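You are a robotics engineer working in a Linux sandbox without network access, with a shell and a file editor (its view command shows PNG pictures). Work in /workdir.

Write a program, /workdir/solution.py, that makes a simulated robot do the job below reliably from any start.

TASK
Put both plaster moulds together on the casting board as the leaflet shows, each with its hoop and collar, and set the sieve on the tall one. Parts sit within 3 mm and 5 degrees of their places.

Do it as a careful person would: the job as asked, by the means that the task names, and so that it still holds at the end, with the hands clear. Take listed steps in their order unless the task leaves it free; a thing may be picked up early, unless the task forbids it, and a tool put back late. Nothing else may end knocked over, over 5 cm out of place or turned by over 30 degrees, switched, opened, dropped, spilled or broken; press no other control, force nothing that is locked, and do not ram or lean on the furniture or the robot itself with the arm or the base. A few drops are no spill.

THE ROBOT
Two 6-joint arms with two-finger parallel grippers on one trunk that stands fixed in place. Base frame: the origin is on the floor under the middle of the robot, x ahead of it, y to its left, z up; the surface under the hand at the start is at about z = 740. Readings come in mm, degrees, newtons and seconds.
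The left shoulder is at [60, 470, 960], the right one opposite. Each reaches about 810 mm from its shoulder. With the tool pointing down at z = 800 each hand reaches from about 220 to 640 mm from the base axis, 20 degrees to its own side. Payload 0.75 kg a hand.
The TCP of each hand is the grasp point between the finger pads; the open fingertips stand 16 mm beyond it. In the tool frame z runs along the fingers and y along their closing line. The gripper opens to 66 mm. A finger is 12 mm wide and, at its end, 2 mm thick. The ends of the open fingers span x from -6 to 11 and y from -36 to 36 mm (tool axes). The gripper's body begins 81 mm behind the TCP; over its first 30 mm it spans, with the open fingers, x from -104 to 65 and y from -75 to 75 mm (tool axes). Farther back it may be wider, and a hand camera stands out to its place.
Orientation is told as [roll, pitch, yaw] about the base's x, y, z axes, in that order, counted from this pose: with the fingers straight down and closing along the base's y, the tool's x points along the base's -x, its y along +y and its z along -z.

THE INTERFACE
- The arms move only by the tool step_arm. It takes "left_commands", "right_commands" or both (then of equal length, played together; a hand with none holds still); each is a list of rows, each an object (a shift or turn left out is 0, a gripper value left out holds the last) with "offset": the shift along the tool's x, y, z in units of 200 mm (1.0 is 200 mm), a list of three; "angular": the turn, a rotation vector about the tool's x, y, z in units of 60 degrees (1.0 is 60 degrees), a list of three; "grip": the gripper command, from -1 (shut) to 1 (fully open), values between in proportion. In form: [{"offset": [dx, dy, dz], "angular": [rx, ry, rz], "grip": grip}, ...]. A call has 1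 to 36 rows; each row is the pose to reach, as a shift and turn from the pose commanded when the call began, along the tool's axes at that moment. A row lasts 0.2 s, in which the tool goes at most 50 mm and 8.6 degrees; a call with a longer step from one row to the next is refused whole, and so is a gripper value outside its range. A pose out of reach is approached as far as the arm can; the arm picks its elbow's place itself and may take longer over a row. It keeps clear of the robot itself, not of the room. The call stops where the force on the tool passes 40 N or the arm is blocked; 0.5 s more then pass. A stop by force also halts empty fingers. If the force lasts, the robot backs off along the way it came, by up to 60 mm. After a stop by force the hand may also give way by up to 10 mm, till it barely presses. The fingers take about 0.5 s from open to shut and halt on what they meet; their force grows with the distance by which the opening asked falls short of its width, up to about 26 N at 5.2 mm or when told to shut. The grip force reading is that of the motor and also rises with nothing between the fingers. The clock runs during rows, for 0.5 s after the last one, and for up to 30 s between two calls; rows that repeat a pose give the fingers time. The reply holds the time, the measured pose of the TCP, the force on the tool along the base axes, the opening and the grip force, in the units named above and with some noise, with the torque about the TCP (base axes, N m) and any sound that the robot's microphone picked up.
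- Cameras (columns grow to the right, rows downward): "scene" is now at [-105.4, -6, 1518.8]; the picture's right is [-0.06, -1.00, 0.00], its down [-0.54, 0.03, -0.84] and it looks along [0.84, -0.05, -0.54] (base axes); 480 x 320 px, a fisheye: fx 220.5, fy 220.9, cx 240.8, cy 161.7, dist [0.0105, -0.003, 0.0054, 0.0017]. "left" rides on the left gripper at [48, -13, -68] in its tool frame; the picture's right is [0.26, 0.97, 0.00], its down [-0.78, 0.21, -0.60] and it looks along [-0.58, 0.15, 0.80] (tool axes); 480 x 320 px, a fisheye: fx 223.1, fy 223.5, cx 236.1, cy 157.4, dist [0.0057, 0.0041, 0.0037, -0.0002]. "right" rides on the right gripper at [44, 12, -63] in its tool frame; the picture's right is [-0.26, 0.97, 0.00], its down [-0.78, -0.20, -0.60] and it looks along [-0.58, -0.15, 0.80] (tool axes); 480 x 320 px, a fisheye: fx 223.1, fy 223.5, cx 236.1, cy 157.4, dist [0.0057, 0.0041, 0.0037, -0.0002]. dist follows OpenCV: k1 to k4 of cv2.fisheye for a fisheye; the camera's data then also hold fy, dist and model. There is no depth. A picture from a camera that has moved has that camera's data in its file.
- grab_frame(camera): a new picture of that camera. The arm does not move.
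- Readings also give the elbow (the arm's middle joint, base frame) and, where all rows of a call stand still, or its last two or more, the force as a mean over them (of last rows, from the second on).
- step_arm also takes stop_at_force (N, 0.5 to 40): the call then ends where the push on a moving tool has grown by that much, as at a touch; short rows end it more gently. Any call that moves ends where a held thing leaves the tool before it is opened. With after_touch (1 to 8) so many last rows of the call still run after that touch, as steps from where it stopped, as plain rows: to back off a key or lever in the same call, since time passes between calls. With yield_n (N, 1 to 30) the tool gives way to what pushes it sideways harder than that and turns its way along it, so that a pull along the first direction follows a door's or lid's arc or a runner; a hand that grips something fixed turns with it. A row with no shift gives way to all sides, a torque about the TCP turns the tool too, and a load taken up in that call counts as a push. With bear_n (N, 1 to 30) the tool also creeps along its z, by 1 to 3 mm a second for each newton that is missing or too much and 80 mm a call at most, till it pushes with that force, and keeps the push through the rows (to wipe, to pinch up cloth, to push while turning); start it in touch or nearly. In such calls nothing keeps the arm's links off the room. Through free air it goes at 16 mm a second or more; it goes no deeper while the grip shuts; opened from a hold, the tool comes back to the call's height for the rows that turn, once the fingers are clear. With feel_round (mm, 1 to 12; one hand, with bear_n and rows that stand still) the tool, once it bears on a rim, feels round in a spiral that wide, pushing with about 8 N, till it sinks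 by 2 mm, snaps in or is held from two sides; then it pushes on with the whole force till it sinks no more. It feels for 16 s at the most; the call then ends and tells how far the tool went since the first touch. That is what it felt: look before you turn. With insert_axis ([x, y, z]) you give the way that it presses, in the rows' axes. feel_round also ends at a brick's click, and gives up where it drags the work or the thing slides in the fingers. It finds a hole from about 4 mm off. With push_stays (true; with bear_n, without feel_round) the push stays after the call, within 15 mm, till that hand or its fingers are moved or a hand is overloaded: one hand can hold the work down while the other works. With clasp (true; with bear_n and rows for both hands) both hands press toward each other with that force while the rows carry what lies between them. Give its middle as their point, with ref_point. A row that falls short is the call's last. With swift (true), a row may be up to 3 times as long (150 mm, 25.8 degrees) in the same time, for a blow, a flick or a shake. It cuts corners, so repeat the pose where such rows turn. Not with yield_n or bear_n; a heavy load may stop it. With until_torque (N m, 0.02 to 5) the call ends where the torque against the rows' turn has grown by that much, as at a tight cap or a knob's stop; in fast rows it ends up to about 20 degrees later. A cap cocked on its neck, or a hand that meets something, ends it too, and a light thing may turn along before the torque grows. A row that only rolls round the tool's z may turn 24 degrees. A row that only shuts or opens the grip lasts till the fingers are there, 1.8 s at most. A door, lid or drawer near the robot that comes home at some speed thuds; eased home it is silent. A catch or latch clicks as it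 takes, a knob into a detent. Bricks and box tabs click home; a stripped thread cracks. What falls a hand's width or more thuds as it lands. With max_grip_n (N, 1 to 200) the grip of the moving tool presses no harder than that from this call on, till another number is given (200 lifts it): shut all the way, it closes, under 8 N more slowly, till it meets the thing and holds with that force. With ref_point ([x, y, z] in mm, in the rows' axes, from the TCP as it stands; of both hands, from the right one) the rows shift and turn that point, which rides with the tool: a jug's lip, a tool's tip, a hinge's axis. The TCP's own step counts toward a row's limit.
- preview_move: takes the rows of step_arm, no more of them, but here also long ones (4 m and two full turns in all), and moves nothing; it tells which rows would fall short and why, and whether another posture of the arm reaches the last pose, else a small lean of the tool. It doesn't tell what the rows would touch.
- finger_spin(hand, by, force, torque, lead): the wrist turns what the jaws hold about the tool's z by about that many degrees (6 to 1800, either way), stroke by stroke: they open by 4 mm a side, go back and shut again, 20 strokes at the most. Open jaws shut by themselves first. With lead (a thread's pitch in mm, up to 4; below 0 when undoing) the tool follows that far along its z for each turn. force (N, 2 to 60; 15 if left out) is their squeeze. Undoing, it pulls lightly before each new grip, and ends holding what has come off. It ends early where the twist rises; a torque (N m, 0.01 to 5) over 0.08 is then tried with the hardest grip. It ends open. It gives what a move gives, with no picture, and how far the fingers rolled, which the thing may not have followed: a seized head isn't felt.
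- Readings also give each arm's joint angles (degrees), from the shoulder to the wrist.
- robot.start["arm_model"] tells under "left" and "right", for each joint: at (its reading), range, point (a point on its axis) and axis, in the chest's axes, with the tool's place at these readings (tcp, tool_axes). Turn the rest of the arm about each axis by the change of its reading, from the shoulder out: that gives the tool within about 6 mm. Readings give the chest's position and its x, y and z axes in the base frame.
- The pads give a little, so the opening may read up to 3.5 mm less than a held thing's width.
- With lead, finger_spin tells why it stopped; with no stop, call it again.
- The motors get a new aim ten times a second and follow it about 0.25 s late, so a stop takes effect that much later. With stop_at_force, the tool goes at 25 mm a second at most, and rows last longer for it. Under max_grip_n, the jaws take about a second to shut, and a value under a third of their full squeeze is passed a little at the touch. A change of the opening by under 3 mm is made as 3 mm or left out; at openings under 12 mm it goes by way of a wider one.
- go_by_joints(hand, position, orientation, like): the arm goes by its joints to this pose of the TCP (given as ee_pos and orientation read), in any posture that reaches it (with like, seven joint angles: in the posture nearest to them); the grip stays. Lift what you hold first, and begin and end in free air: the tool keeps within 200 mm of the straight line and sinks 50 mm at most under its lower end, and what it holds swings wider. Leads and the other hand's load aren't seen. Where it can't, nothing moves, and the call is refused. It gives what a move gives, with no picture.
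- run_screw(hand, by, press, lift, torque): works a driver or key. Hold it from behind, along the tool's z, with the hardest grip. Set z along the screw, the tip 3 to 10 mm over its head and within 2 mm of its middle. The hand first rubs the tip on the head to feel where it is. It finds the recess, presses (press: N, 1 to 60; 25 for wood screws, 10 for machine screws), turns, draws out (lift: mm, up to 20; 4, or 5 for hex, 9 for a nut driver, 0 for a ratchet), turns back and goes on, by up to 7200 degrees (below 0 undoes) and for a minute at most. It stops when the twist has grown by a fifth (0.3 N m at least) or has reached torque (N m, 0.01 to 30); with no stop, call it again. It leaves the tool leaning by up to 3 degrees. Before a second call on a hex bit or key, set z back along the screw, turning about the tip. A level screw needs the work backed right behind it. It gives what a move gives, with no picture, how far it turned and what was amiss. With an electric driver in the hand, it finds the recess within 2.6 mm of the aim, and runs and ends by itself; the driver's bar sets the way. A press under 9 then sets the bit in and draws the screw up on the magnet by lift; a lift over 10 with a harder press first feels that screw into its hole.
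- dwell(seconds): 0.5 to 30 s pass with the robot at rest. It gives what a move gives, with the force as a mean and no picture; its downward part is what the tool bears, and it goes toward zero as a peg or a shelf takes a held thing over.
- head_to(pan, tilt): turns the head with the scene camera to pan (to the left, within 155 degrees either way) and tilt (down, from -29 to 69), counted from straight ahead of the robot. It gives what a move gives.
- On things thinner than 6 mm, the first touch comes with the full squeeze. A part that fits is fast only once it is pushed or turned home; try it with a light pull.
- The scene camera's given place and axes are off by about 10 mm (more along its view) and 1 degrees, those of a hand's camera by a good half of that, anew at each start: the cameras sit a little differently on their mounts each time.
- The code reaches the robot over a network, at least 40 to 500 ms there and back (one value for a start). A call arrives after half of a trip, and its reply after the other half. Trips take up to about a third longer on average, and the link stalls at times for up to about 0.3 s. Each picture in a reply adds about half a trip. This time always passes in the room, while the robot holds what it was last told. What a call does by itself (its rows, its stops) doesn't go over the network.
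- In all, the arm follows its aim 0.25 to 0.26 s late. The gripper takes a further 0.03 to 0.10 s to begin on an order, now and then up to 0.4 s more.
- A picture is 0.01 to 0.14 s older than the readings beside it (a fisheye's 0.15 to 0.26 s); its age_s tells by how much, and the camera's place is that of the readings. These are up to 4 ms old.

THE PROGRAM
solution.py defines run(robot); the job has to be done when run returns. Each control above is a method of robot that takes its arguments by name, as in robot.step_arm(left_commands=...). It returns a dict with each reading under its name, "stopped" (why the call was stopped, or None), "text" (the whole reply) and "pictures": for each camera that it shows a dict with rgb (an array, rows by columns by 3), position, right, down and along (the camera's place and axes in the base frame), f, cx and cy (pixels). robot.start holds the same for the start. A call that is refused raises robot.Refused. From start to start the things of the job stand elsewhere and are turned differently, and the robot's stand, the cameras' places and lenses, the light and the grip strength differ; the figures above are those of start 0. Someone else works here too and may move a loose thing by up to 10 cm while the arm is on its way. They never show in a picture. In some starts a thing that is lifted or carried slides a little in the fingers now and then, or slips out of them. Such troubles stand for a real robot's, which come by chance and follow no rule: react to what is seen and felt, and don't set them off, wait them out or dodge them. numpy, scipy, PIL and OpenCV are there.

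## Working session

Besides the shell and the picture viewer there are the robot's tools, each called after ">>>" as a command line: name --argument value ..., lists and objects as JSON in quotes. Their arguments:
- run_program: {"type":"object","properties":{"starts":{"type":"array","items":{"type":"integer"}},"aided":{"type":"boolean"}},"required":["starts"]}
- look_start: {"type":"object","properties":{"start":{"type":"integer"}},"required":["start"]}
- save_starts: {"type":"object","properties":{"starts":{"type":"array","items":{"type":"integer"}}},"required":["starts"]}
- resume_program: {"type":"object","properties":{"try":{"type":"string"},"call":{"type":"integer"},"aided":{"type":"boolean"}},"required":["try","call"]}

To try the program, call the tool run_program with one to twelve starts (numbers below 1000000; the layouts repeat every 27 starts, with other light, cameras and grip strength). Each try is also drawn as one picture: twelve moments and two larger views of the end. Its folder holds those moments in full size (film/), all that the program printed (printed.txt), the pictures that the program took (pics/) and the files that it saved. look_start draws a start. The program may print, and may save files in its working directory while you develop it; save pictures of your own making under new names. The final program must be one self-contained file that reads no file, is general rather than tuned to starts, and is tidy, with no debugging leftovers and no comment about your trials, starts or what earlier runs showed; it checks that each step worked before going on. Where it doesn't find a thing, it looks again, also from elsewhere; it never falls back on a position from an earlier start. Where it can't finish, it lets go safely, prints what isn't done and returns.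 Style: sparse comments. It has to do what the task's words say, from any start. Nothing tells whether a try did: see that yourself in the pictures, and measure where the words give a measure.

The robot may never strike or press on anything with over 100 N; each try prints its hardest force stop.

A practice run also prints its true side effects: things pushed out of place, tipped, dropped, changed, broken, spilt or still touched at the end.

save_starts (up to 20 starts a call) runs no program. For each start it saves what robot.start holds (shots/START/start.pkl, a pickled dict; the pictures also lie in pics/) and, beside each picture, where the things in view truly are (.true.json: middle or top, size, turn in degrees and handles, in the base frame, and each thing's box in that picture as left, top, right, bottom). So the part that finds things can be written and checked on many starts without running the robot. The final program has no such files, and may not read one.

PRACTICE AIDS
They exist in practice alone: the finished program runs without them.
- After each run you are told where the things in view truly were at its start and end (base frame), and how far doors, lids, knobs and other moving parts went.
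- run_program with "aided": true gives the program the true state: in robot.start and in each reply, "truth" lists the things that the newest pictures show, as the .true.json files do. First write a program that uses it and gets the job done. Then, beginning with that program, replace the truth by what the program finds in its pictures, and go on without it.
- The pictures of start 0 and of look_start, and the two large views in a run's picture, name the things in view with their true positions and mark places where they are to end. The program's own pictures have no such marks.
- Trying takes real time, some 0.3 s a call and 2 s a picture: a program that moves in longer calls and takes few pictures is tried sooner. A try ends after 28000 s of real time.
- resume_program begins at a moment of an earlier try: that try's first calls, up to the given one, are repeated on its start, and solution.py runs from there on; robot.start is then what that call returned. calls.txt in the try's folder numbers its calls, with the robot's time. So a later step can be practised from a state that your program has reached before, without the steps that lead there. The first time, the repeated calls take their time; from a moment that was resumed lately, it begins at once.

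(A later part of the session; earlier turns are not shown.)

```bash
cd /workdir/dev; cat a_geom.py b_shape.py c_par.py
```

```text
import contextlib
import copy
import functools
import heapq
import itertools

import cv2
import numpy as np
from scipy import ndimage
from scipy.spatial.transform import Rotation

TABLE = 740.0
SIDES = ('left', 'right')


# ---------------------------------------------------------------- geometry

def unit(v):
    return v / np.maximum(np.linalg.norm(v, axis=-1, keepdims=True), 1e-9)


def pose(R=None, p=(0, 0, 0)):
    T = np.eye(4)
    if R is not None:
        T[:3, :3] = R
    T[:3, 3] = p
    return T


def shift(x, y, z):
    return pose(None, (x, y, z))


def turn(axis, deg):
    i, j = {'x': (1, 2), 'y': (2, 0), 'z': (0, 1)}[axis]
    c, s = np.cos(np.radians(deg)), np.sin(np.radians(deg))
    T = np.eye(4)
    T[i, i], T[i, j], T[j, i], T[j, j] = c, -s, s, c
    return T


def planar(x, y, z, yaw):
    return shift(x, y, z) @ turn('z', yaw)


def inv(T):
    return pose(T[:3, :3].T, -T[:3, :3].T @ T[:3, 3])


def apply(T, P):
    return np.asarray(P) @ T[:3, :3].T + T[:3, 3]


def twist(x):
    return pose(cv2.Rodrigues(np.radians(np.array(x[3:6], float)))[0], x[:3])


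def untwist(T):
    return np.r_[T[:3, 3], Rotation.from_matrix(T[:3, :3]).as_rotvec(degrees=True)]


def adjoint(T):
    """Takes a small twist in T's axes (mm, degrees) to the base's (mm, radians)."""
    R, A = T[:3, :3], np.zeros((6, 6))
    A[:3, :3] = R
    A[3:, 3:] = np.radians(R)
    A[:3, 3:] = np.cross(T[:3, 3], A[3:, 3:].T).T
    return A


def yaw_of(T):
    return np.degrees(np.arctan2(T[1, 0] - T[0, 1], T[0, 0] + T[1, 1]))


def tilt_of(T):
    return np.degrees(np.arccos(np.clip(T[2, 2], -1, 1)))


def wrap(angle, period=360):
    return (angle + period / 2) % period - period / 2


# -------------------------------------------------------------- kinematics

SHOULDER = {'left': np.array([60.0, 470, 960]), 'right': np.array([60.0, -470, 960])}
UPPER, FORE, HAND = 305.8, 300.0, 199.7
DOWN = turn('y', 180)


def joint_frames(side, q):
    frames, T = [], shift(*SHOULDER[side])
    for axis, angle, length in zip('zyyzyz', q, (0, 0, UPPER, FORE, 0, 0)):
        T = T @ shift(0, 0, length) @ turn(axis, angle)
        frames.append(T)
    return frames


def forward(side, q):
    return joint_frames(side, q)[-1] @ shift(0, 0, HAND)


def inverse(side, T):
    """Elbow-up joint angles for a pose or an array of poses; NaN where the wrist can't get there."""
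    w = T[..., :3, 3] - T[..., :3, 2] * HAND - SHOULDER[side]
    d = np.linalg.norm(w, axis=-1)
    d = np.where((d > 50) & (d < UPPER + FORE), d, np.nan)
    base = np.arctan2(w[..., 1], w[..., 0])
    lift = np.arccos(w[..., 2] / d) - np.arccos((UPPER**2 + d * d - FORE**2) / (2 * UPPER * d))
    bend = np.pi - np.arccos((UPPER**2 + FORE**2 - d * d) / (2 * UPPER * FORE))
    cb, sb, cp, sp = (f(angle)[..., None] for angle in (base, lift + bend) for f in (np.cos, np.sin))
    ahead, up = cb * T[..., 0, :3] + sb * T[..., 1, :3], T[..., 2, :3]
    x, y, z = cp * ahead - sp * up, cb * T[..., 1, :3] - sb * T[..., 0, :3], sp * ahead + cp * up
    wrist = np.arctan2(y[..., 2], x[..., 2]), np.arccos(np.clip(z[..., 2], -1, 1)), np.arctan2(z[..., 1], -z[..., 0])
    return np.degrees(np.stack([base, lift, bend, *wrist], -1))


def read_pose(reply, side):
    R = Rotation.from_euler('xyz', reply[side + '_orientation'], degrees=True).as_matrix()
    return pose(R @ DOWN[:3, :3], reply[side + '_ee_pos'])
from a_geom import *


# ------------------------------------------------------------------ shapes

def along(a, b, pitch):
    n = max(int(np.linalg.norm(np.subtract(b, a)) / pitch + .5), 1)
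    return a + (np.arange(n)[:, None] + .5) / n * np.subtract(b, a)


def meet(a, b):
    """Signed distance from what two solids that cross at right angles have in common."""
    return np.where((a > 0) & (b > 0), np.sqrt(a * a + b * b), np.maximum(a, b))


class Shape:
    """A profile (r, z, and 0 where the corner shows only as an outline) turned through +-span about z, with
    boxes (two corners and a fillet), which a bore may pass through, and further lines."""

    def __init__(self, profile=(), span=180, boxes=(), bore=0, lines=(), pitch=3.0, throat=0):
        self.profile = np.array([(*p, 1)[:3] for p in profile], float).reshape(-1, 3)
        self.boxes = np.array(boxes, float).reshape(-1, 7)
        self.span, self.sector, self.bore, self.pitch = np.radians(span), span < 180, bore, pitch
        corners, lines, sharp, rounded, walls = self.profile[:, :2], list(lines), [], [], []
        faces = unit(np.roll(corners, -1, 0) - corners)[:, ::-1] * [1, -1]
        for (r, z, crisp), before, after in zip(self.profile, np.roll(faces, 1, 0), faces):
            for a in along([-self.span], [self.span], pitch / r)[:, 0] if r else ():
                spin, way = np.array([[np.cos(a), np.sin(a), 0], [0, 0, 1]]), (-np.sin(a), np.cos(a), 0)
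                if crisp:
                    sharp.append([*(r, z) @ spin, *way])
                elif before[0] * after[1] > before[1] * after[0]:
                    rounded.append([*(r, z) @ spin, *way, *before @ spin, *after @ spin, 0, 0])
        for a in (-self.span, self.span) if self.sector else ():
            cut = np.c_[np.outer(corners[:, 0], [np.cos(a), np.sin(a)]), corners[:, 1]]
            lines += zip(np.roll(cut, 1, 0), cut)
        for a, b in lines:
            sharp += [[*p, *unit(np.subtract(b, a))] for p in along(a, b, pitch)]
        for box in self.boxes:
            middle, half = (box[:3] + box[3:6]) / 2, (box[3:6] - box[:3]) / 2 - box[6]
            for i, j, k in np.ndindex(2, 2, 3):
                way, one, two = np.roll(np.eye(3), k, 0) * [[1], [2 * i - 1], [2 * j - 1]]
                ends = middle + half * (one + two + [-way, way])
                rounded += [[*p, *way, *one, *two, box[6], box[6] < 1.5] for p in along(*ends, pitch)]
        for a, b in zip(np.roll(corners, 1, 0), corners):
            if b[1] > a[1] and not (bore and a[0] > .7 * bore):
                walls += [[*p, *(b - a)] for p in along(a, b, pitch)]
        self.sharp, self.rounded, self.walls = (np.reshape(a, (-1, n)) for a, n in ((sharp, 6), (rounded, 14), (walls, 4)))
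        self.points = np.vstack([self.sharp[:, :3], self.rounded[:, :3]])
        self.low, self.high = self.points.min(0), self.points.max(0)
        self.middle = (self.low + self.high) / 2
        self.radius = np.linalg.norm(self.points - self.middle, axis=1).max() + 2
        section = np.zeros((720, 480), np.uint8)
        if len(corners):
            cv2.fillPoly(section, [np.round((corners + [0, 40]) * 64).astype(np.int32)], 1, shift=4)
        section[:, :throat * 4] = 0
        outside, inside = (cv2.distanceTransform(mask, cv2.DIST_L2, 5) / 4 for mask in (1 - section, section))
        self.section = np.minimum(outside - inside, 999)
        grid = np.random.default_rng(0).uniform(self.low - 9, self.high + 9, (60000, 3))
        depth = self.distance(grid)
        self.solid, self.shell = grid[depth < -.7], grid[(depth > 5) & (depth < 9)]

    def edges(self, eye):
        """Edge points, their directions, and which of them show as edges from eye."""
        P, D, shown = [self.sharp[:, :3]], [self.sharp[:, 3:]], [np.ones(len(self.sharp), bool)]
        core, way, one, two, fillet, crisp = np.split(self.rounded, [3, 6, 9, 12, 13], 1)
        a, b = (((eye - core) * face).sum(1, keepdims=True) for face in (one, two))
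        P.append(core + fillet * unit(np.where(a * b < 0, abs(b) * one + abs(a) * two, one + two)))
        D.append(way)
        shown.append(((a * b < 0) | (a > 0) & (crisp > 0))[:, 0])
        r, z, dr, dz = self.walls.T
        c = (dz * r + dr * (eye[2] - z)) / (dz * np.hypot(eye[0], eye[1]) + 1e-9)
        for sign in (-1, 1):
            a = wrap(np.arctan2(eye[1], eye[0]) + sign * np.arccos(np.clip(c, -1, 1)), 2 * np.pi)
            P.append(np.c_[r * np.cos(a), r * np.sin(a), z])
            D.append(unit(np.c_[dr * np.cos(a), dr * np.sin(a), dz]))
            shown.append((abs(c) < 1) & (abs(a) <= self.span))
        return np.vstack(P), np.vstack(D), np.concatenate(shown)

    def distance(self, X):
        """Signed distance of points from the surface."""
        x, y, z = X[..., 0], X[..., 1], X[..., 2]
        r, nearest = np.sqrt(x * x + y * y), np.inf
        for box in self.boxes.astype(X.dtype):
            a, b, c = (abs(X[..., i] - (box[i] + box[i + 3]) / 2) - (box[i + 3] - box[i]) / 2 + box[6] for i in range(3))
            nearest = np.minimum(nearest, meet(meet(a, b), c) - box[6])
        if self.bore:
            nearest = meet(nearest, self.bore - r)
        if len(self.profile):
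            beyond = np.full(r.shape, -np.inf)
            if self.sector:
                beyond = abs(y) * np.cos(self.span) - x * np.sin(self.span)
                r = np.where(beyond > 0, np.maximum(x * np.cos(self.span) + abs(y) * np.sin(self.span), 0), r)
            turned = self.section[np.clip(z * 4 + 160.5, 0, 719).astype(int), np.clip(r * 4 + .5, 0, 479).astype(int)]
            nearest = np.minimum(nearest, meet(turned + np.maximum(r - 120, 0), beyond))
        return nearest

    def hides(self, P, eye):
        """Which of the points lie behind this shape as seen from eye (both in its own axes)."""
        ray, length = unit(eye - P), np.linalg.norm(eye - P, axis=1)
        ends = (np.stack([self.low - 2, self.high + 2])[:, None] - P) / np.where(abs(ray) < 1e-6, 1e-6, ray)
        enter, leave = np.maximum(ends.min(0).max(1), .9), np.minimum(ends.max(0).min(1), length)
        hidden, k = np.zeros(len(P), bool), np.flatnonzero(enter < leave)
        t = enter[k, None] + (leave - enter)[k, None] * np.linspace(0, 1, 30) ** 1.5
        hidden[k] = (self.distance((P[k, None] + ray[k, None] * t[..., None]).astype(np.float32)) < -.45).any(1)
        return hidden
from b_shape import *


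def casting_board():
    boxes = [(-79.7, -154.7, 0, 79.7, 154.7, 15, 0)]
    for y, dx, dy, long_x, long_y in ((70, 63.9, 63.9, 41.2, 41.2), (-80, 47.9, 56.9, 30, 36.3)):
        for s in (-1, 1):
            boxes += [(s * dx - 4.25, y - long_y, 16.3, s * dx + 4.25, y + long_y, 24, 2),
                      (-long_x, y + s * dy - 4.25, 16.3, long_x, y + s * dy + 4.25, 24, 2)]
    return Shape(boxes=boxes, pitch=4)


def foot(length, breadth, boss, recess, rib, bearings):
    rim = recess + 2.3
    profile = [(0, 0, 0), (rim + .6, 0, 0), (rim + .6, 23.15, 0), (rim, 23.15), (recess, 20.15), (recess, 15.4),
               (boss, 15.4), (boss, 28.4), (boss - 2.9, 31.7), (0, 31.7, 0)]
    ribs = [apply(turn('z', a), [(boss + 3, y, 15.4), (recess - 2, y, 15.4)]) for a in bearings for y in (-rib, rib)]
    return Shape(profile, boxes=[(-length, -breadth, .3, length, breadth, 23.15, 0)], bore=rim, lines=ribs)


def hoop(inner, outer, lugs):
    return Shape([(inner, 0), (outer, 0), (outer, 15.15), (inner, 15.15)],
                 boxes=[(outer - 1, -5.7, .3, lugs, 5.7, 14.4, 0), (-lugs, -5.7, .3, 1 - outer, 5.7, 14.4, 0)])


def collar(height, outer, spigot, recess, mouth, bore):
    return Shape([(bore, 0), (spigot, 0), (spigot, 6.3, 0), (outer, 6.3), (outer, height - 2), (outer - 2, height),
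                  (recess + 2.2, height), (recess, height - 3), (recess, height - 6.9), (mouth, height - 6.9)])


def open_fingers():
    lines = []
    for s in (-1, 1):
        a, b = (-1.4, s * 32.6, 14.7), (8.7, s * 32.8, 14.7)
        lines += [(a, b), (a, (-16.8, s * 36.7, -30)), (b, (15.8, s * 47.7, -20))]
    return Shape(lines=lines, boxes=[(-1, -1, -200, 1, 1, -199, 0)], pitch=1.5)


SHAPES = {
    'board': casting_board(),
    'fingers': open_fingers(),
    'vfoot': foot(59.1, 59.1, 21.9, 50.05, 2.4, (45, 135, 225, 315)),
    'efoot': foot(52, 43, 13.9, 37.05, 1.2, (0, 180)),
    'quarter': Shape([(22.3, 5.9), (48.9, 5.9), (48.9, 57.8), (44.4, 57.8), (44.4, 93.6, 0), (41.45, 99.9), (27.7, 99.9),
                      (25.55, 96.7), (25.55, 92.9), (17.65, 92.9), (17.75, 80, 0), (21.15, 72, 0), (28.2, 62, 0), (32.5, 53, 0),
                      (34.6, 43, 0), (33.1, 34, 0), (29.9, 26, 0), (22.3, 15.8)], span=45, pitch=2.5, throat=19),
    'half': Shape([(14.1, .4), (36, .4), (36, 29.7), (32.45, 29.7), (32.45, 53.5, 0), (29.55, 59.85), (23.8, 59.85), (21.7, 56.7),
                   (21.7, 53), (19.15, 45, 0), (17.9, 36, 0), (15.4, 29, 0), (10.3, 24, 0), (9.8, 23.6), (14.1, 23.6)], span=90, pitch=2.5),
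    'rhoop': hoop(45.05, 48.2, 68.7),
    'bhoop': hoop(33.2, 36.35, 56.65),
    'vcollar': collar(29.9, 40.7, 25, 25.6, 17.7, 15.9),
    'ecollar': collar(23.9, 28.6, 21, 20.2, 19.1, 17.2),
    'sieve': Shape([(0, 0, 0), (23, 0), (23, 6.2, 0), (29.15, 6.2), (29.15, 33.8), (25.75, 33.8), (25.75, 8.8), (19.8, 8.8),
                    (19.8, 7, 0), (0, 7, 0)]),
}

# z, then the x and y (from the pad) that a finger spans there
FINGER = np.array([(16, -4.5, 7, 0, 2), (0, -9.5, 10, 1, 9.5), (-20, -16.5, 14.5, 2, 18), (-40, -24, 20, 3, 25),
                   (-55, -28, 30, 4, 28), (-75, -22, 22, 4, 28)])


def finger_ring(z, width, sign):
    x0, x1, y0, y1 = (np.interp(-z, -FINGER[:, 0], column) for column in FINGER.T[1:])
    corners = np.array([(x, sign * (width / 2 + y), z) for x, y in ((x0, y0), (x1, y0), (x1, y1), (x0, y1))])
    return np.vstack([np.linspace(a, b, 4, endpoint=False) for a, b in zip(corners, np.roll(corners, 1, 0))])
```

```bash
cd /workdir/dev; cat d_view.py e_world.py f_find.py
```

```text
from c_par import *


# ---------------------------------------------------------------- pictures

def camera_pose(picture):
    axes = np.array([picture['right'], picture['down'], picture['along']]).T
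    return pose(Rotation.from_matrix(axes).as_matrix(), picture['position'])


class View:
    """One fisheye picture. A hand's has the arm's joint readings, and its own small error in them."""

    def __init__(self, name, picture, mount=None, width=None):
        self.name, self.width = name, width
        self.rgb = picture['rgb'].astype(np.float32)
        self.focus = np.array([picture['f'], picture['fy']])
        self.centre = np.array([picture['cx'], picture['cy']])
        self.dist = np.r_[np.array(picture['dist'])[::-1], 1]
        self.size = np.array(self.rgb.shape[1::-1])
        self.mount, self.play = camera_pose(picture), np.zeros(6)
        if name in SIDES:
            self.joints, self.mount = inverse(name, self.mount @ inv(mount)), mount
        self.mask_fingers(None)
        self.oriented = None

    def project(self, X):
        rho = np.maximum(np.hypot(X[..., 0], X[..., 1]), 1e-9)
        theta = np.arctan2(rho, X[..., 2])
        return X[..., :2] * (theta * np.polyval(self.dist, theta * theta) / rho)[..., None] * self.focus + self.centre

    def pixels(self, uv):
        return np.clip(uv[..., 1] + .5, 0, self.size[1] - 1).astype(int), np.clip(uv[..., 0] + .5, 0, self.size[0] - 1).astype(int)

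    def mask_fingers(self, tool):
        """Sets which pixels count; tool is the hand's pose in the camera's axes."""
        clear = np.zeros(self.size[::-1], np.uint8)
        cv2.circle(clear, tuple(self.centre.astype(int).tolist()), int(1.05 * self.focus[0]), 1, -1)
        for sign in (-1, 1) if tool is not None else ():
            rings = [self.project(apply(tool, finger_ring(z, self.width, sign))) for z in np.arange(16, -76, -6.5)]
            for pair in zip(rings, rings[1:]):
                cv2.fillConvexPoly(clear, cv2.convexHull(np.vstack(pair).astype(np.int32)), 0)
        self.clear = cv2.erode(clear, np.ones((7, 7), np.uint8), borderValue=0) > 0

    def edge_maps(self):
        """Edge strength for each of 12 directions."""
        if self.oriented is None:
            smooth = cv2.GaussianBlur(self.rgb, (0, 0), 1.0)
            gx, gy = cv2.Sobel(smooth, -1, 1, 0) / 8, cv2.Sobel(smooth, -1, 0, 1) / 8
            a, b, c = (gx * gx).sum(2), (gx * gy).sum(2), (gy * gy).sum(2)
            angle, strength = .5 * np.arctan2(2 * b, a - c), np.sqrt(a + c)
            strength /= strength + 15
            self.oriented = np.stack([255 * strength * np.cos(angle - k * np.pi / 12) ** 8 for k in range(12)]).astype(np.uint8)
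        return self.oriented

    def outline(self, shape, T, others=(), masked=True):
        """The visible edge points of a shape at T (camera axes): own coordinates, pixels, normals, spacing."""
        eye = inv(T)[:3, 3]
        P, D, shown = shape.edges(eye)
        index = np.flatnonzero(shown)
        if masked:
            index = index[self.clear[self.pixels(self.project(apply(T, P[index])))]]
        for other, U in [(shape, T), *others]:
            middle = apply(U, other.middle)
            if (np.linalg.norm(np.cross(unit(apply(T, P[index])), middle), axis=1) < other.radius).any():
                A = inv(U) @ T
                index = index[~other.hides(apply(A, P[index]), apply(A, eye))]
        uv = self.project(apply(T, P[index]))
        step = (self.project(apply(T, P[index] + .1 * D[index])) - uv) * 10 * shape.pitch
        return P[index], uv, unit(step[:, ::-1] * [1, -1]), np.linalg.norm(step, axis=1), index

    def nearest_edges(self, uv, normals, reach):
        """Offset along each normal to the best edge within reach, and its strength."""
        s, profile = np.arange(-reach - 1, reach + 1.01, .5), 0
        for k in (-1, 0, 1):
            at = (uv[:, None] + s[:, None] * normals[:, None] + k * normals[:, None, ::-1] * [-1, 1]).astype(np.float32)
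            profile = profile + cv2.remap(self.rgb, at[..., 0], at[..., 1], cv2.INTER_CUBIC, borderMode=cv2.BORDER_REPLICATE) / 3
        slope, s = np.linalg.norm(profile[:, 2:] - profile[:, :-2], axis=-1), s[1:-1]
        peak = (slope[:, 1:-1] >= slope[:, :-2]) & (slope[:, 1:-1] > slope[:, 2:])
        score = np.sqrt(slope[:, 1:-1]) * peak * np.exp(-.5 * (s[1:-1] / (.6 * reach)) ** 2)
        best = score.argmax(1) + 1
        a, b, c = (slope[np.arange(len(uv)), best + k] for k in (-1, 0, 1))
        return s[best] + .5 * np.clip(.5 * (a - c) / np.minimum(a - 2 * b + c, -1e-6), -1, 1), b * peak.any(1)


class Match:
    """A shape's edge points paired with the edges found beside them in a view."""

    def __init__(self, view, shape, T, reach, others=(), masked=True):
        self.view = view
        self.points, uv, self.normals, spacing, self.index = view.outline(shape, T, others, masked)
        offsets, strength = view.nearest_edges(uv, self.normals, reach) if len(uv) else np.zeros((2, 0))
        self.spots = uv + offsets[:, None] * self.normals
        share, sure = np.minimum(spacing / 3, 1), np.clip((strength - 5) / 30, 0, 1)
        self.weights = share * sure / (1 + (offsets / (.3 * reach)) ** 2) ** 1.5 * 2 / max(1, reach / 2) ** 2
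        self.seen = share.sum()
        self.agreed = (share * np.sqrt(sure) * np.exp(-.5 * (offsets / .7) ** 2)).sum()
        self.offsets, self.strength = offsets, strength

    def misfit(self, C, W):
        """Residuals in pixels with the camera at C and the shape at W, and their slopes for a twist of the shape."""
        X = apply(W, self.points)
        local = apply(inv(C), X)
        uv = self.view.project(local)
        slopes = np.stack([((self.view.project(local + .01 * e) - uv) * self.normals).sum(1) * 100 for e in C[:3, :3]], 1)
        return ((uv - self.spots) * self.normals).sum(1), np.c_[slopes, np.cross(X, slopes)]
from d_view import *


# ---------------------------------------------------------- the world model

# Spreads (mm, degrees) of an arm's joint offsets, its camera's mount and its base.
ARM_SPREAD = [1.2, 1, 1, 3, 3, 3, 5, 5, 14, .6, .6, .6, 4, 3, 1.5]
HEAD_SPREAD = [.01] * 6 + [10, 10, 22, 1, 1, 1] + [.01] * 3
DRIFT = [.01] * 6 + [.02] * 3 + [.01] * 3 + [.03] * 3
PLAY = .08
STANDING = (6, 6, .3, .15, .15, 6)
FALLEN = (6, 6, 3, 6, 6, 6)
FINE = (4, 3, 2, 2)
WIDE = (7, 6, 5, 4, 3, 2, 2)


class Thing:
    def __init__(self, world, kind, slot):
        self.world, self.kind, self.shape, self.slot = world, kind, SHAPES[kind], slot
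        self.known, self.holder = False, None

    def put(self, T, spread, holder=None):
        """Starts its estimate anew; T is in the base's axes, or in those of the hand that holds it."""
        self.known, self.holder = True, holder
        self.anchor = np.eye(4) if holder else shift(*apply(T, self.shape.middle))
        self.rest = inv(self.anchor) @ T
        self.world.restart(self.slot, spread)

    @property
    def pose(self):
        return self.anchor @ twist(self.world.state[self.slot]) @ self.rest

    @property
    def middle(self):
        return apply(self.pose, self.shape.middle)

    @property
    def loose(self):
        """Whether it is a part that rests on the table."""
        return self in self.world.parts and not self.holder and apply(self.pose, self.shape.points)[:, 2].min() < TABLE + 10

    def lose(self):
        self.known, self.holder = False, None


class World:
    """One Gaussian estimate of the arms' and cameras' errors and of the things' poses, fed by edges in pictures."""

    def __init__(self, kinds):
        self.slots = {name: 15 * i + np.arange(15) for i, name in enumerate((*SIDES, 'scene'))}
        self.things = [Thing(self, kind, 45 + 6 * i + np.arange(6)) for i, kind in enumerate(kinds)]
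        spread = np.r_[ARM_SPREAD, ARM_SPREAD, HEAD_SPREAD, np.ones(6 * len(kinds))]
        self.state, self.mean, self.cov = np.zeros(len(spread)), np.zeros(len(spread)), np.diag(spread ** 2)
        self.posterior = self.cov
        self.board, self.parts = self.things[0], self.things[3:]
        self.clutter, self.bare, self.planned, self.failed = None, None, [], []

    def standing(self):
        return [t for t in self.things if t.known and not t.holder]

    @contextlib.contextmanager
    def foreseeing(self, obstacles):
        self.planned = list(obstacles)
        yield
        self.planned = []

    def restart(self, slot, spread):
        self.state[slot] = self.mean[slot] = self.cov[slot] = self.cov[:, slot] = 0
        self.cov[slot, slot] = np.square(spread)

    def tool(self, side, joints):
        errors = self.state[self.slots[side]]
        return shift(*errors[12:]) @ forward(side, joints + errors[:6])

    def joints_for(self, side, T):
        errors = self.state[self.slots[side]]
        return inverse(side, shift(*-errors[12:]) @ T) - errors[:6]

    def hand(self, view):
        return self.tool(view.name, view.joints + view.play) if view.name in SIDES else np.eye(4)

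    def camera(self, view):
        return self.hand(view) @ view.mount @ twist(self.state[self.slots[view.name][6:12]])

    def camera_slopes(self, view):
        slopes = np.c_[np.zeros((6, 6)), adjoint(self.camera(view)), np.eye(6, 3)]
        if view.name in SIDES:
            errors = self.state[self.slots[view.name]]
            for i, F in enumerate(joint_frames(view.name, view.joints + view.play + errors[:6])):
                slopes[:, i] = adjoint(shift(*errors[12:]) @ F)[:, 5 if i in (0, 3, 5) else 4]
        return slopes

    def place(self, thing, view):
        return self.hand(view) @ thing.pose if thing.holder else thing.pose

    def mask(self, view):
        if view.name in SIDES:
            view.mask_fingers(inv(self.camera(view)) @ self.hand(view))

    def blockers(self, view, but=None):
        back = inv(self.camera(view))
        return [(t.shape, back @ self.place(t, view)) for t in self.things
                if t.known and t is not but and t.holder in (None, view.name) and t.kind != 'fingers']

    def match(self, view, thing, reach, W=None):
        T = inv(self.camera(view)) @ (self.place(thing, view) if W is None else W)
        if thing.kind == 'fingers':
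            return Match(view, thing.shape, T, reach, masked=False)
        return Match(view, thing.shape, T, reach, self.blockers(view, thing))

    def adjust(self, sightings, reaches=FINE, seeming=None):
        """Fits the estimate to sightings {view: things}. seeming {(view, thing): pose} tells where to
        pair edges first, for things that the estimate puts too far off."""
        prior, n = np.linalg.inv(self.cov), len(self.state)
        for k, reach in enumerate(reaches):
            first = seeming if seeming and k == 0 else {}
            matches = {view: [(t, self.match(view, t, reach, first.get((view, t)))) for t in things]
                       for view, things in sightings.items()}
            for _ in range(3 if first else 1):
                H, g, plays = prior.copy(), prior @ (self.state - self.mean), []
                for view in matches:
                    A, b = self.normal_equations(view, matches[view])
                    K = np.linalg.inv(A[n:, n:] + np.eye(6) / PLAY ** 2)
                    pull = b[n:] + view.play / PLAY ** 2
                    H += A[:n, :n] - A[:n, n:] @ K @ A[n:, :n]
                    g += b[:n] - A[:n, n:] @ K @ pull
                    plays.append((view, K @ pull, K @ A[n:, :n]))
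                self.posterior = np.linalg.inv(H)
                step = -self.posterior @ g
                self.state += step
                for view, own, coupled in plays:
                    view.play = view.play - own - coupled @ step

    def normal_equations(self, view, matches):
        n, C, slopes = len(self.state), self.camera(view), self.camera_slopes(view)
        A, b = np.zeros((n + 6, n + 6)), np.zeros(n + 6)
        for thing, match in matches:
            if match.seen < 8:
                continue
            residuals, rows = match.misfit(C, self.place(thing, view))
            camera = -rows @ slopes
            if thing.holder:
                camera[:, :6] = camera[:, 12:] = 0
            pivot = self.hand(view) if thing.holder else thing.anchor
            J = np.c_[camera, rows @ adjoint(pivot @ shift(*self.state[thing.slot[:3]])), camera[:, :6]]
            columns = np.r_[self.slots[view.name], thing.slot, n + np.arange(6)]
            A[np.ix_(columns, columns)] += J.T @ (J * match.weights[:, None])
            b[columns] += J.T @ (match.weights * residuals)
        return A, b

    def age(self):
        """Lets the estimate grow a little less sure, so that the newest pictures count most."""
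        drift = np.zeros(len(self.state))
        for side in SIDES:
            drift[self.slots[side]] = DRIFT
        for thing in self.standing():
            drift[thing.slot] = .1, .1, .02, .01, .01, .05
        self.cov = self.cov + np.diag(drift ** 2)

    def commit(self):
        self.mean, self.cov = self.state.copy(), (self.posterior + self.posterior.T) / 2

    def revert(self):
        self.state = self.mean.copy()

    def refine(self, views, thing, W, spread, reaches=WIDE, pivot=None):
        """Fits one thing alone, the cameras staying as they are. Gives its pose and how well its edges agree."""
        pivot = shift(*apply(W, thing.shape.middle)) if pivot is None else pivot
        rest, x, stiffness = inv(pivot) @ W, np.zeros(6), np.diag(1 / np.square(spread, dtype=float))
        for reach in reaches:
            H, g = stiffness.copy(), stiffness @ x
            matches = [self.match(view, thing, reach, W) for view in views]
            for match in matches:
                residuals, rows = match.misfit(self.camera(match.view), W)
                J = rows @ adjoint(pivot @ shift(*x[:3]))
                H += J.T @ (J * match.weights[:, None])
                g += J.T @ (match.weights * residuals)
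            x -= np.linalg.solve(H, g)
            W = pivot @ twist(x) @ rest
        return W, sum(m.agreed for m in matches) / (sum(m.seen for m in matches) + 8)

    def edge_scores(self, views, thing, W, offsets):
        """How much edge lies under the thing's outline, for the pose W shifted by each of the offsets."""
        total, count = np.zeros(len(offsets)), np.full(len(offsets), 8.0)
        fingers = thing.kind == 'fingers'
        for view in views:
            back = inv(self.camera(view))
            P, _, normals, spacing, _ = view.outline(thing.shape, back @ W, () if fingers else self.blockers(view, thing), False)
            some = slice(None, None, 1 + len(P) // 150)
            direction = np.round(np.arctan2(normals[some, 1], normals[some, 0]) * 12 / np.pi).astype(int) % 12
            rows, columns = view.pixels(view.project(apply(back @ W, P[some]) + (offsets @ back[:3, :3].T)[:, None]))
            share = np.minimum(spacing[some] / 3, 1) * some.step * (view.clear[rows, columns] | fingers)
            total += (view.edge_maps()[direction, rows, columns] * share).sum(1) / 255
            count += share.sum(1)
        return total / count

    def search(self, views, thing, poses, offsets):
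        scores = np.array([self.edge_scores(views, thing, W, offsets) for W in poses])
        i, j = np.unravel_index(scores.argmax(), scores.shape)
        return shift(*offsets[j]) @ poses[i]


def turned(W, middle, yaws):
    return np.array([shift(*middle) @ turn('z', yaw) @ shift(*-np.array(middle)) @ W for yaw in yaws])


def lattice(*axes):
    """All points within +-reach at the given pitch, for (reach, pitch) on each axis."""
    ticks = [pitch * np.arange(-(reach // pitch), reach // pitch + 1) for reach, pitch in axes]
    return np.stack(np.meshgrid(*ticks, indexing='ij'), -1).reshape(-1, len(axes)).astype(float)
from e_world import *


# ---------------------------------------------------------- finding things

CELL = 4.0
CORNER = np.array([200.0, -760, TABLE])
CELLS = (180, 380)
GROUND = CORNER + CELL * np.stack([*np.indices(CELLS), np.zeros(CELLS)], -1)
YAW_PERIOD = dict(board=360, vfoot=90, efoot=180, quarter=360, half=360, rhoop=180, bhoop=180, vcollar=1, ecollar=1, sieve=1)
ROLLS = dict(quarter=(0, 135, 180, 225), half=(0, 180))


def unlike_wood(world, view):
    """For each pixel, 0 where it has the table's tint and 1 where it clearly has another."""
    light = np.log(cv2.GaussianBlur(view.rgb, (0, 0), .8) + 4)
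    warmth = light @ np.float32([1, -1.35, .35])
    spots = lattice((180, 10), (450, 10), (0, 1)) + [480, 0, TABLE]
    spots = spots[world.board.shape.distance(apply(inv(world.board.pose), spots)) > 10]
    at = view.pixels(view.project(apply(inv(world.camera(view)), spots)))
    warmth -= np.median(warmth[at][view.clear[at]])
    return cv2.dilate(np.clip(np.maximum((warmth - .1) / .2, (-warmth - .05) / .06), 0, 1), np.ones((3, 3), np.uint8))


def hull(world, views, points, hidden_by=()):
    """For each point, the share of the views that show no wood there."""
    total, count = np.zeros((2, *points.shape[:-1]), np.float32)
    for view in views:
        back, clear = inv(world.camera(view)), view.clear.astype(np.uint8)
        for thing in hidden_by:
            cv2.fillConvexPoly(clear, cv2.convexHull(view.project(apply(back @ thing.pose, thing.shape.points)).astype(np.int32)), 0)
        at = view.pixels(view.project(apply(back, points).astype(np.float32)))
        total += unlike_wood(world, view)[at] * clear[at]
        count += clear[at]
    return total / (count + .1)


def occupancy(world, views):
    """The hull in layers 8 mm apart."""
    filled = np.zeros((*CELLS, 15), np.float32)
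    low = (hull(world, views, GROUND + [0, 0, 12]) > .6) & (GROUND[..., 0] < 840)
    near = ndimage.binary_dilation(low & (ndimage.distance_transform_edt(low) < 22), iterations=4)
    filled[near] = hull(world, views, GROUND[near][:, None] + np.outer(4 + 8 * np.arange(15), [0, 0, 1]))
    return np.clip(filled * 2.5 - 1.5, 0, 1)


def proposals(filled, shape, rests, count):
    """The poses at which the shape best fills the hull."""
    hollow = max(shape.distance(shape.middle[None])[0], 0) / CELL + 3
    seeds = np.argwhere(ndimage.distance_transform_edt(filled[..., 1] < .5) < hollow)
    scores = np.zeros((len(rests), *CELLS), np.float32)
    for score, rest in zip(scores, rests):
        for points, weight in ((shape.solid, 1), (shape.shell, -.8)):
            X = apply(rest, points[:90])
            X = np.round((X[X[:, 2] > 0] - [0, 0, 4]) / [CELL, CELL, 8]).astype(int)
            i, j = (np.clip(seeds[:, k, None] + X[:, k], 0, CELLS[k] - 1) for k in (0, 1))
            score[tuple(seeds.T)] += weight * filled[i, j, np.minimum(X[:, 2], 14)].mean(1)
    best = scores.max(0)
    peaks = map(tuple, np.argwhere((best == ndimage.maximum_filter(best, 15)) & (best > .25)))
    return [(best[cell], shift(*GROUND[cell]) @ rests[scores[:, cell[0], cell[1]].argmax()])
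            for cell in sorted(peaks, key=lambda cell: -best[cell])[:count]]


def upright(kind):
    middle = SHAPES[kind].middle
    return shift(-middle[0], -middle[1], 0)


def lying(kind, roll):
    """The part on its side, its top toward +x, rolled about its axis from having its back down."""
    T = turn('y', 90) @ turn('z', roll)
    points = apply(T, SHAPES[kind].points)
    return shift(*-(points.min(0) + points.max(0))[:2] / 2, -points[:, 2].min()) @ T


def toppled(W):
    return tilt_of(W) > 45


def best_views(world, views, thing, W):
    return sorted(views, key=lambda view: -world.match(view, thing, 2, W).seen)[:4]


def verify(world, views, thing, W, spread):
    """Fits a proposal to the edges; gives the pose and how well they agree."""
    views, offsets = best_views(world, views, thing, W), lattice((14, 2), (14, 2), (0, 1))
    poses = turned(W, apply(W, thing.shape.middle), range(0, 360 if toppled(W) else YAW_PERIOD[thing.kind], 8))
    scores = np.array([world.edge_scores(views[:3], thing, T, offsets) for T in poses])
    best = scores.max(1)
    peaks = [k for k in np.argsort(-best) if best[k] >= max(best[k - 1], best[(k + 1) % len(best)])][:3]
    fits = [world.refine(views, thing, shift(*offsets[scores[k].argmax()]) @ poses[k], spread, (4, 3, 3, 2, 2)) for k in peaks]
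    return max(fits, key=lambda fit: fit[1])


def overlap(a, A, b, B):
    """How deep shape a at A reaches into shape b at B."""
    return -b.distance(apply(inv(B) @ A, a.solid[:600])).min()


def in_sight(world, view, reach=480):
    eye = world.camera(view)[:3, 3]
    return [t for t in world.standing() if view.name == 'scene' or np.linalg.norm(t.pose[:3, 3] - eye) < reach]


def find(world, views, hints=None):
    """Looks in the views for all parts whose place isn't known, the surest first.
    With hints (kinds and poses to try as well) it also reckons with parts that have fallen."""
    spread = STANDING if hints is None else FALLEN
    for needed in (.8, .72, .65, .6):
        missing = [t for t in world.parts if not t.known]
        if not missing:
            return
        filled, candidates = occupancy(world, views), []
        for other in world.parts:
            if other.known:
                filled[other.shape.distance(apply(inv(other.pose), GROUND + [0, 0, 12])) < 3] = 0
        for kind, thing in {t.kind: t for t in missing}.items():
            rests = [(upright(kind), YAW_PERIOD[kind])] + [(lying(kind, roll), 360) for roll in ROLLS.get(kind, ()) if hints is not None]
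            guesses = [(.5, W) for hinted, W in hints or () if hinted == kind]
            for rest, period in rests:
                count = sum(t.kind == kind for t in missing) + 2
                guesses += proposals(filled, thing.shape, turned(rest, (0, 0, 0), range(0, period, 15)), count)
            for score, W in guesses:
                if hints is not None and overlap(thing.shape, W, world.board.shape, world.board.pose) > 5:
                    W = shift(0, 0, 15) @ W
                W, agreed = verify(world, views, thing, W, spread)
                candidates.append((agreed + .3 * score, kind, W))
        for merit, kind, W in sorted(candidates, key=lambda c: -c[0]):
            thing = next((t for t in missing if t.kind == kind and not t.known), None)
            if thing and merit > needed and all(overlap(thing.shape, W, t.shape, t.pose) < 4 for t in world.standing()):
                thing.put(W, spread)
        world.adjust({view: in_sight(world, view) for view in views})


def calibrate(world, views):
    """Finds the board, and by it and by the fingers how the arms and the cameras really sit; tells whether that worked."""
    board, scene = world.board, views[0]
    W = world.search([scene], board, [planar(500, 0, TABLE, yaw) for yaw in range(-12, 13, 4)], lattice((130, 4), (160, 4), (0, 1)))
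    W, _ = world.refine([scene], board, W, (10, 10, 10, 1, 1, 5), (3, 2, 2))
    board.put(planar(W[0, 3], W[1, 3], TABLE, yaw_of(W)), (25, 25, .01, .01, .01, 3))
    seeming = {(scene, board): W}
    for fingers, side in zip(world.things[1:3], SIDES):
        own = [view for view in views if view.name == side][:5]
        fingers.put(np.eye(4), (.2, .1, .2, .02, .02, .02), side)
        offsets = lattice((16, 1.5), (16, 1.5), (42, 3)) @ world.camera(own[0])[:3, :3].T
        W, _ = world.refine(own[:1], fingers, world.search(own[:1], fingers, [world.hand(own[0])], offsets), (5, 5, 5, 1, 1, 1))
        world.adjust({own[0]: [fingers]}, FINE, {(own[0], fingers): W})
        world.commit()
        for view in own:
            world.mask(view)
            W = world.search([view], board, [board.pose @ turn('z', yaw) for yaw in range(-12, 13, 3)], lattice((66, 3), (66, 3), (0, 1)))
            W, agreed = world.refine([view], board, W, (20, 20, 20, 4, 4, 4), (8, 7, 6, 5, 4, 3, 3, 2))
            if agreed > .55:
                seeming[view, board] = W
    world.adjust({view: [board] for view, _ in seeming}, (2, 3, 2, 2), seeming)
    for view in views:
        world.mask(view)
    return all(sum(view.name == side for view, _ in seeming) > 1 for side in SIDES)


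def map_ground(world, views):
    """Sets each cell's distance from foreign things, and from the end of the bare table round the job's things."""
    share = hull(world, views, GROUND, world.standing())
    foreign, doubtful = (ndimage.binary_opening(share > limit, iterations=2, border_value=1) for limit in (.7, .35))
    world.clutter = ndimage.distance_transform_edt(~(foreign & (GROUND[..., 0] > 350))) * CELL
    if world.bare is None:
        field = np.ones(CELLS, np.uint8)
        cells = np.vstack([apply(t.pose, t.shape.points) - CORNER for t in world.standing()])[:, 1::-1] / CELL
        cv2.fillConvexPoly(field, cv2.convexHull(cells.astype(np.int32)), 0)
        world.bare = ndimage.distance_transform_edt(~doubtful & (ndimage.distance_transform_edt(field) * CELL < 90)) * CELL
```

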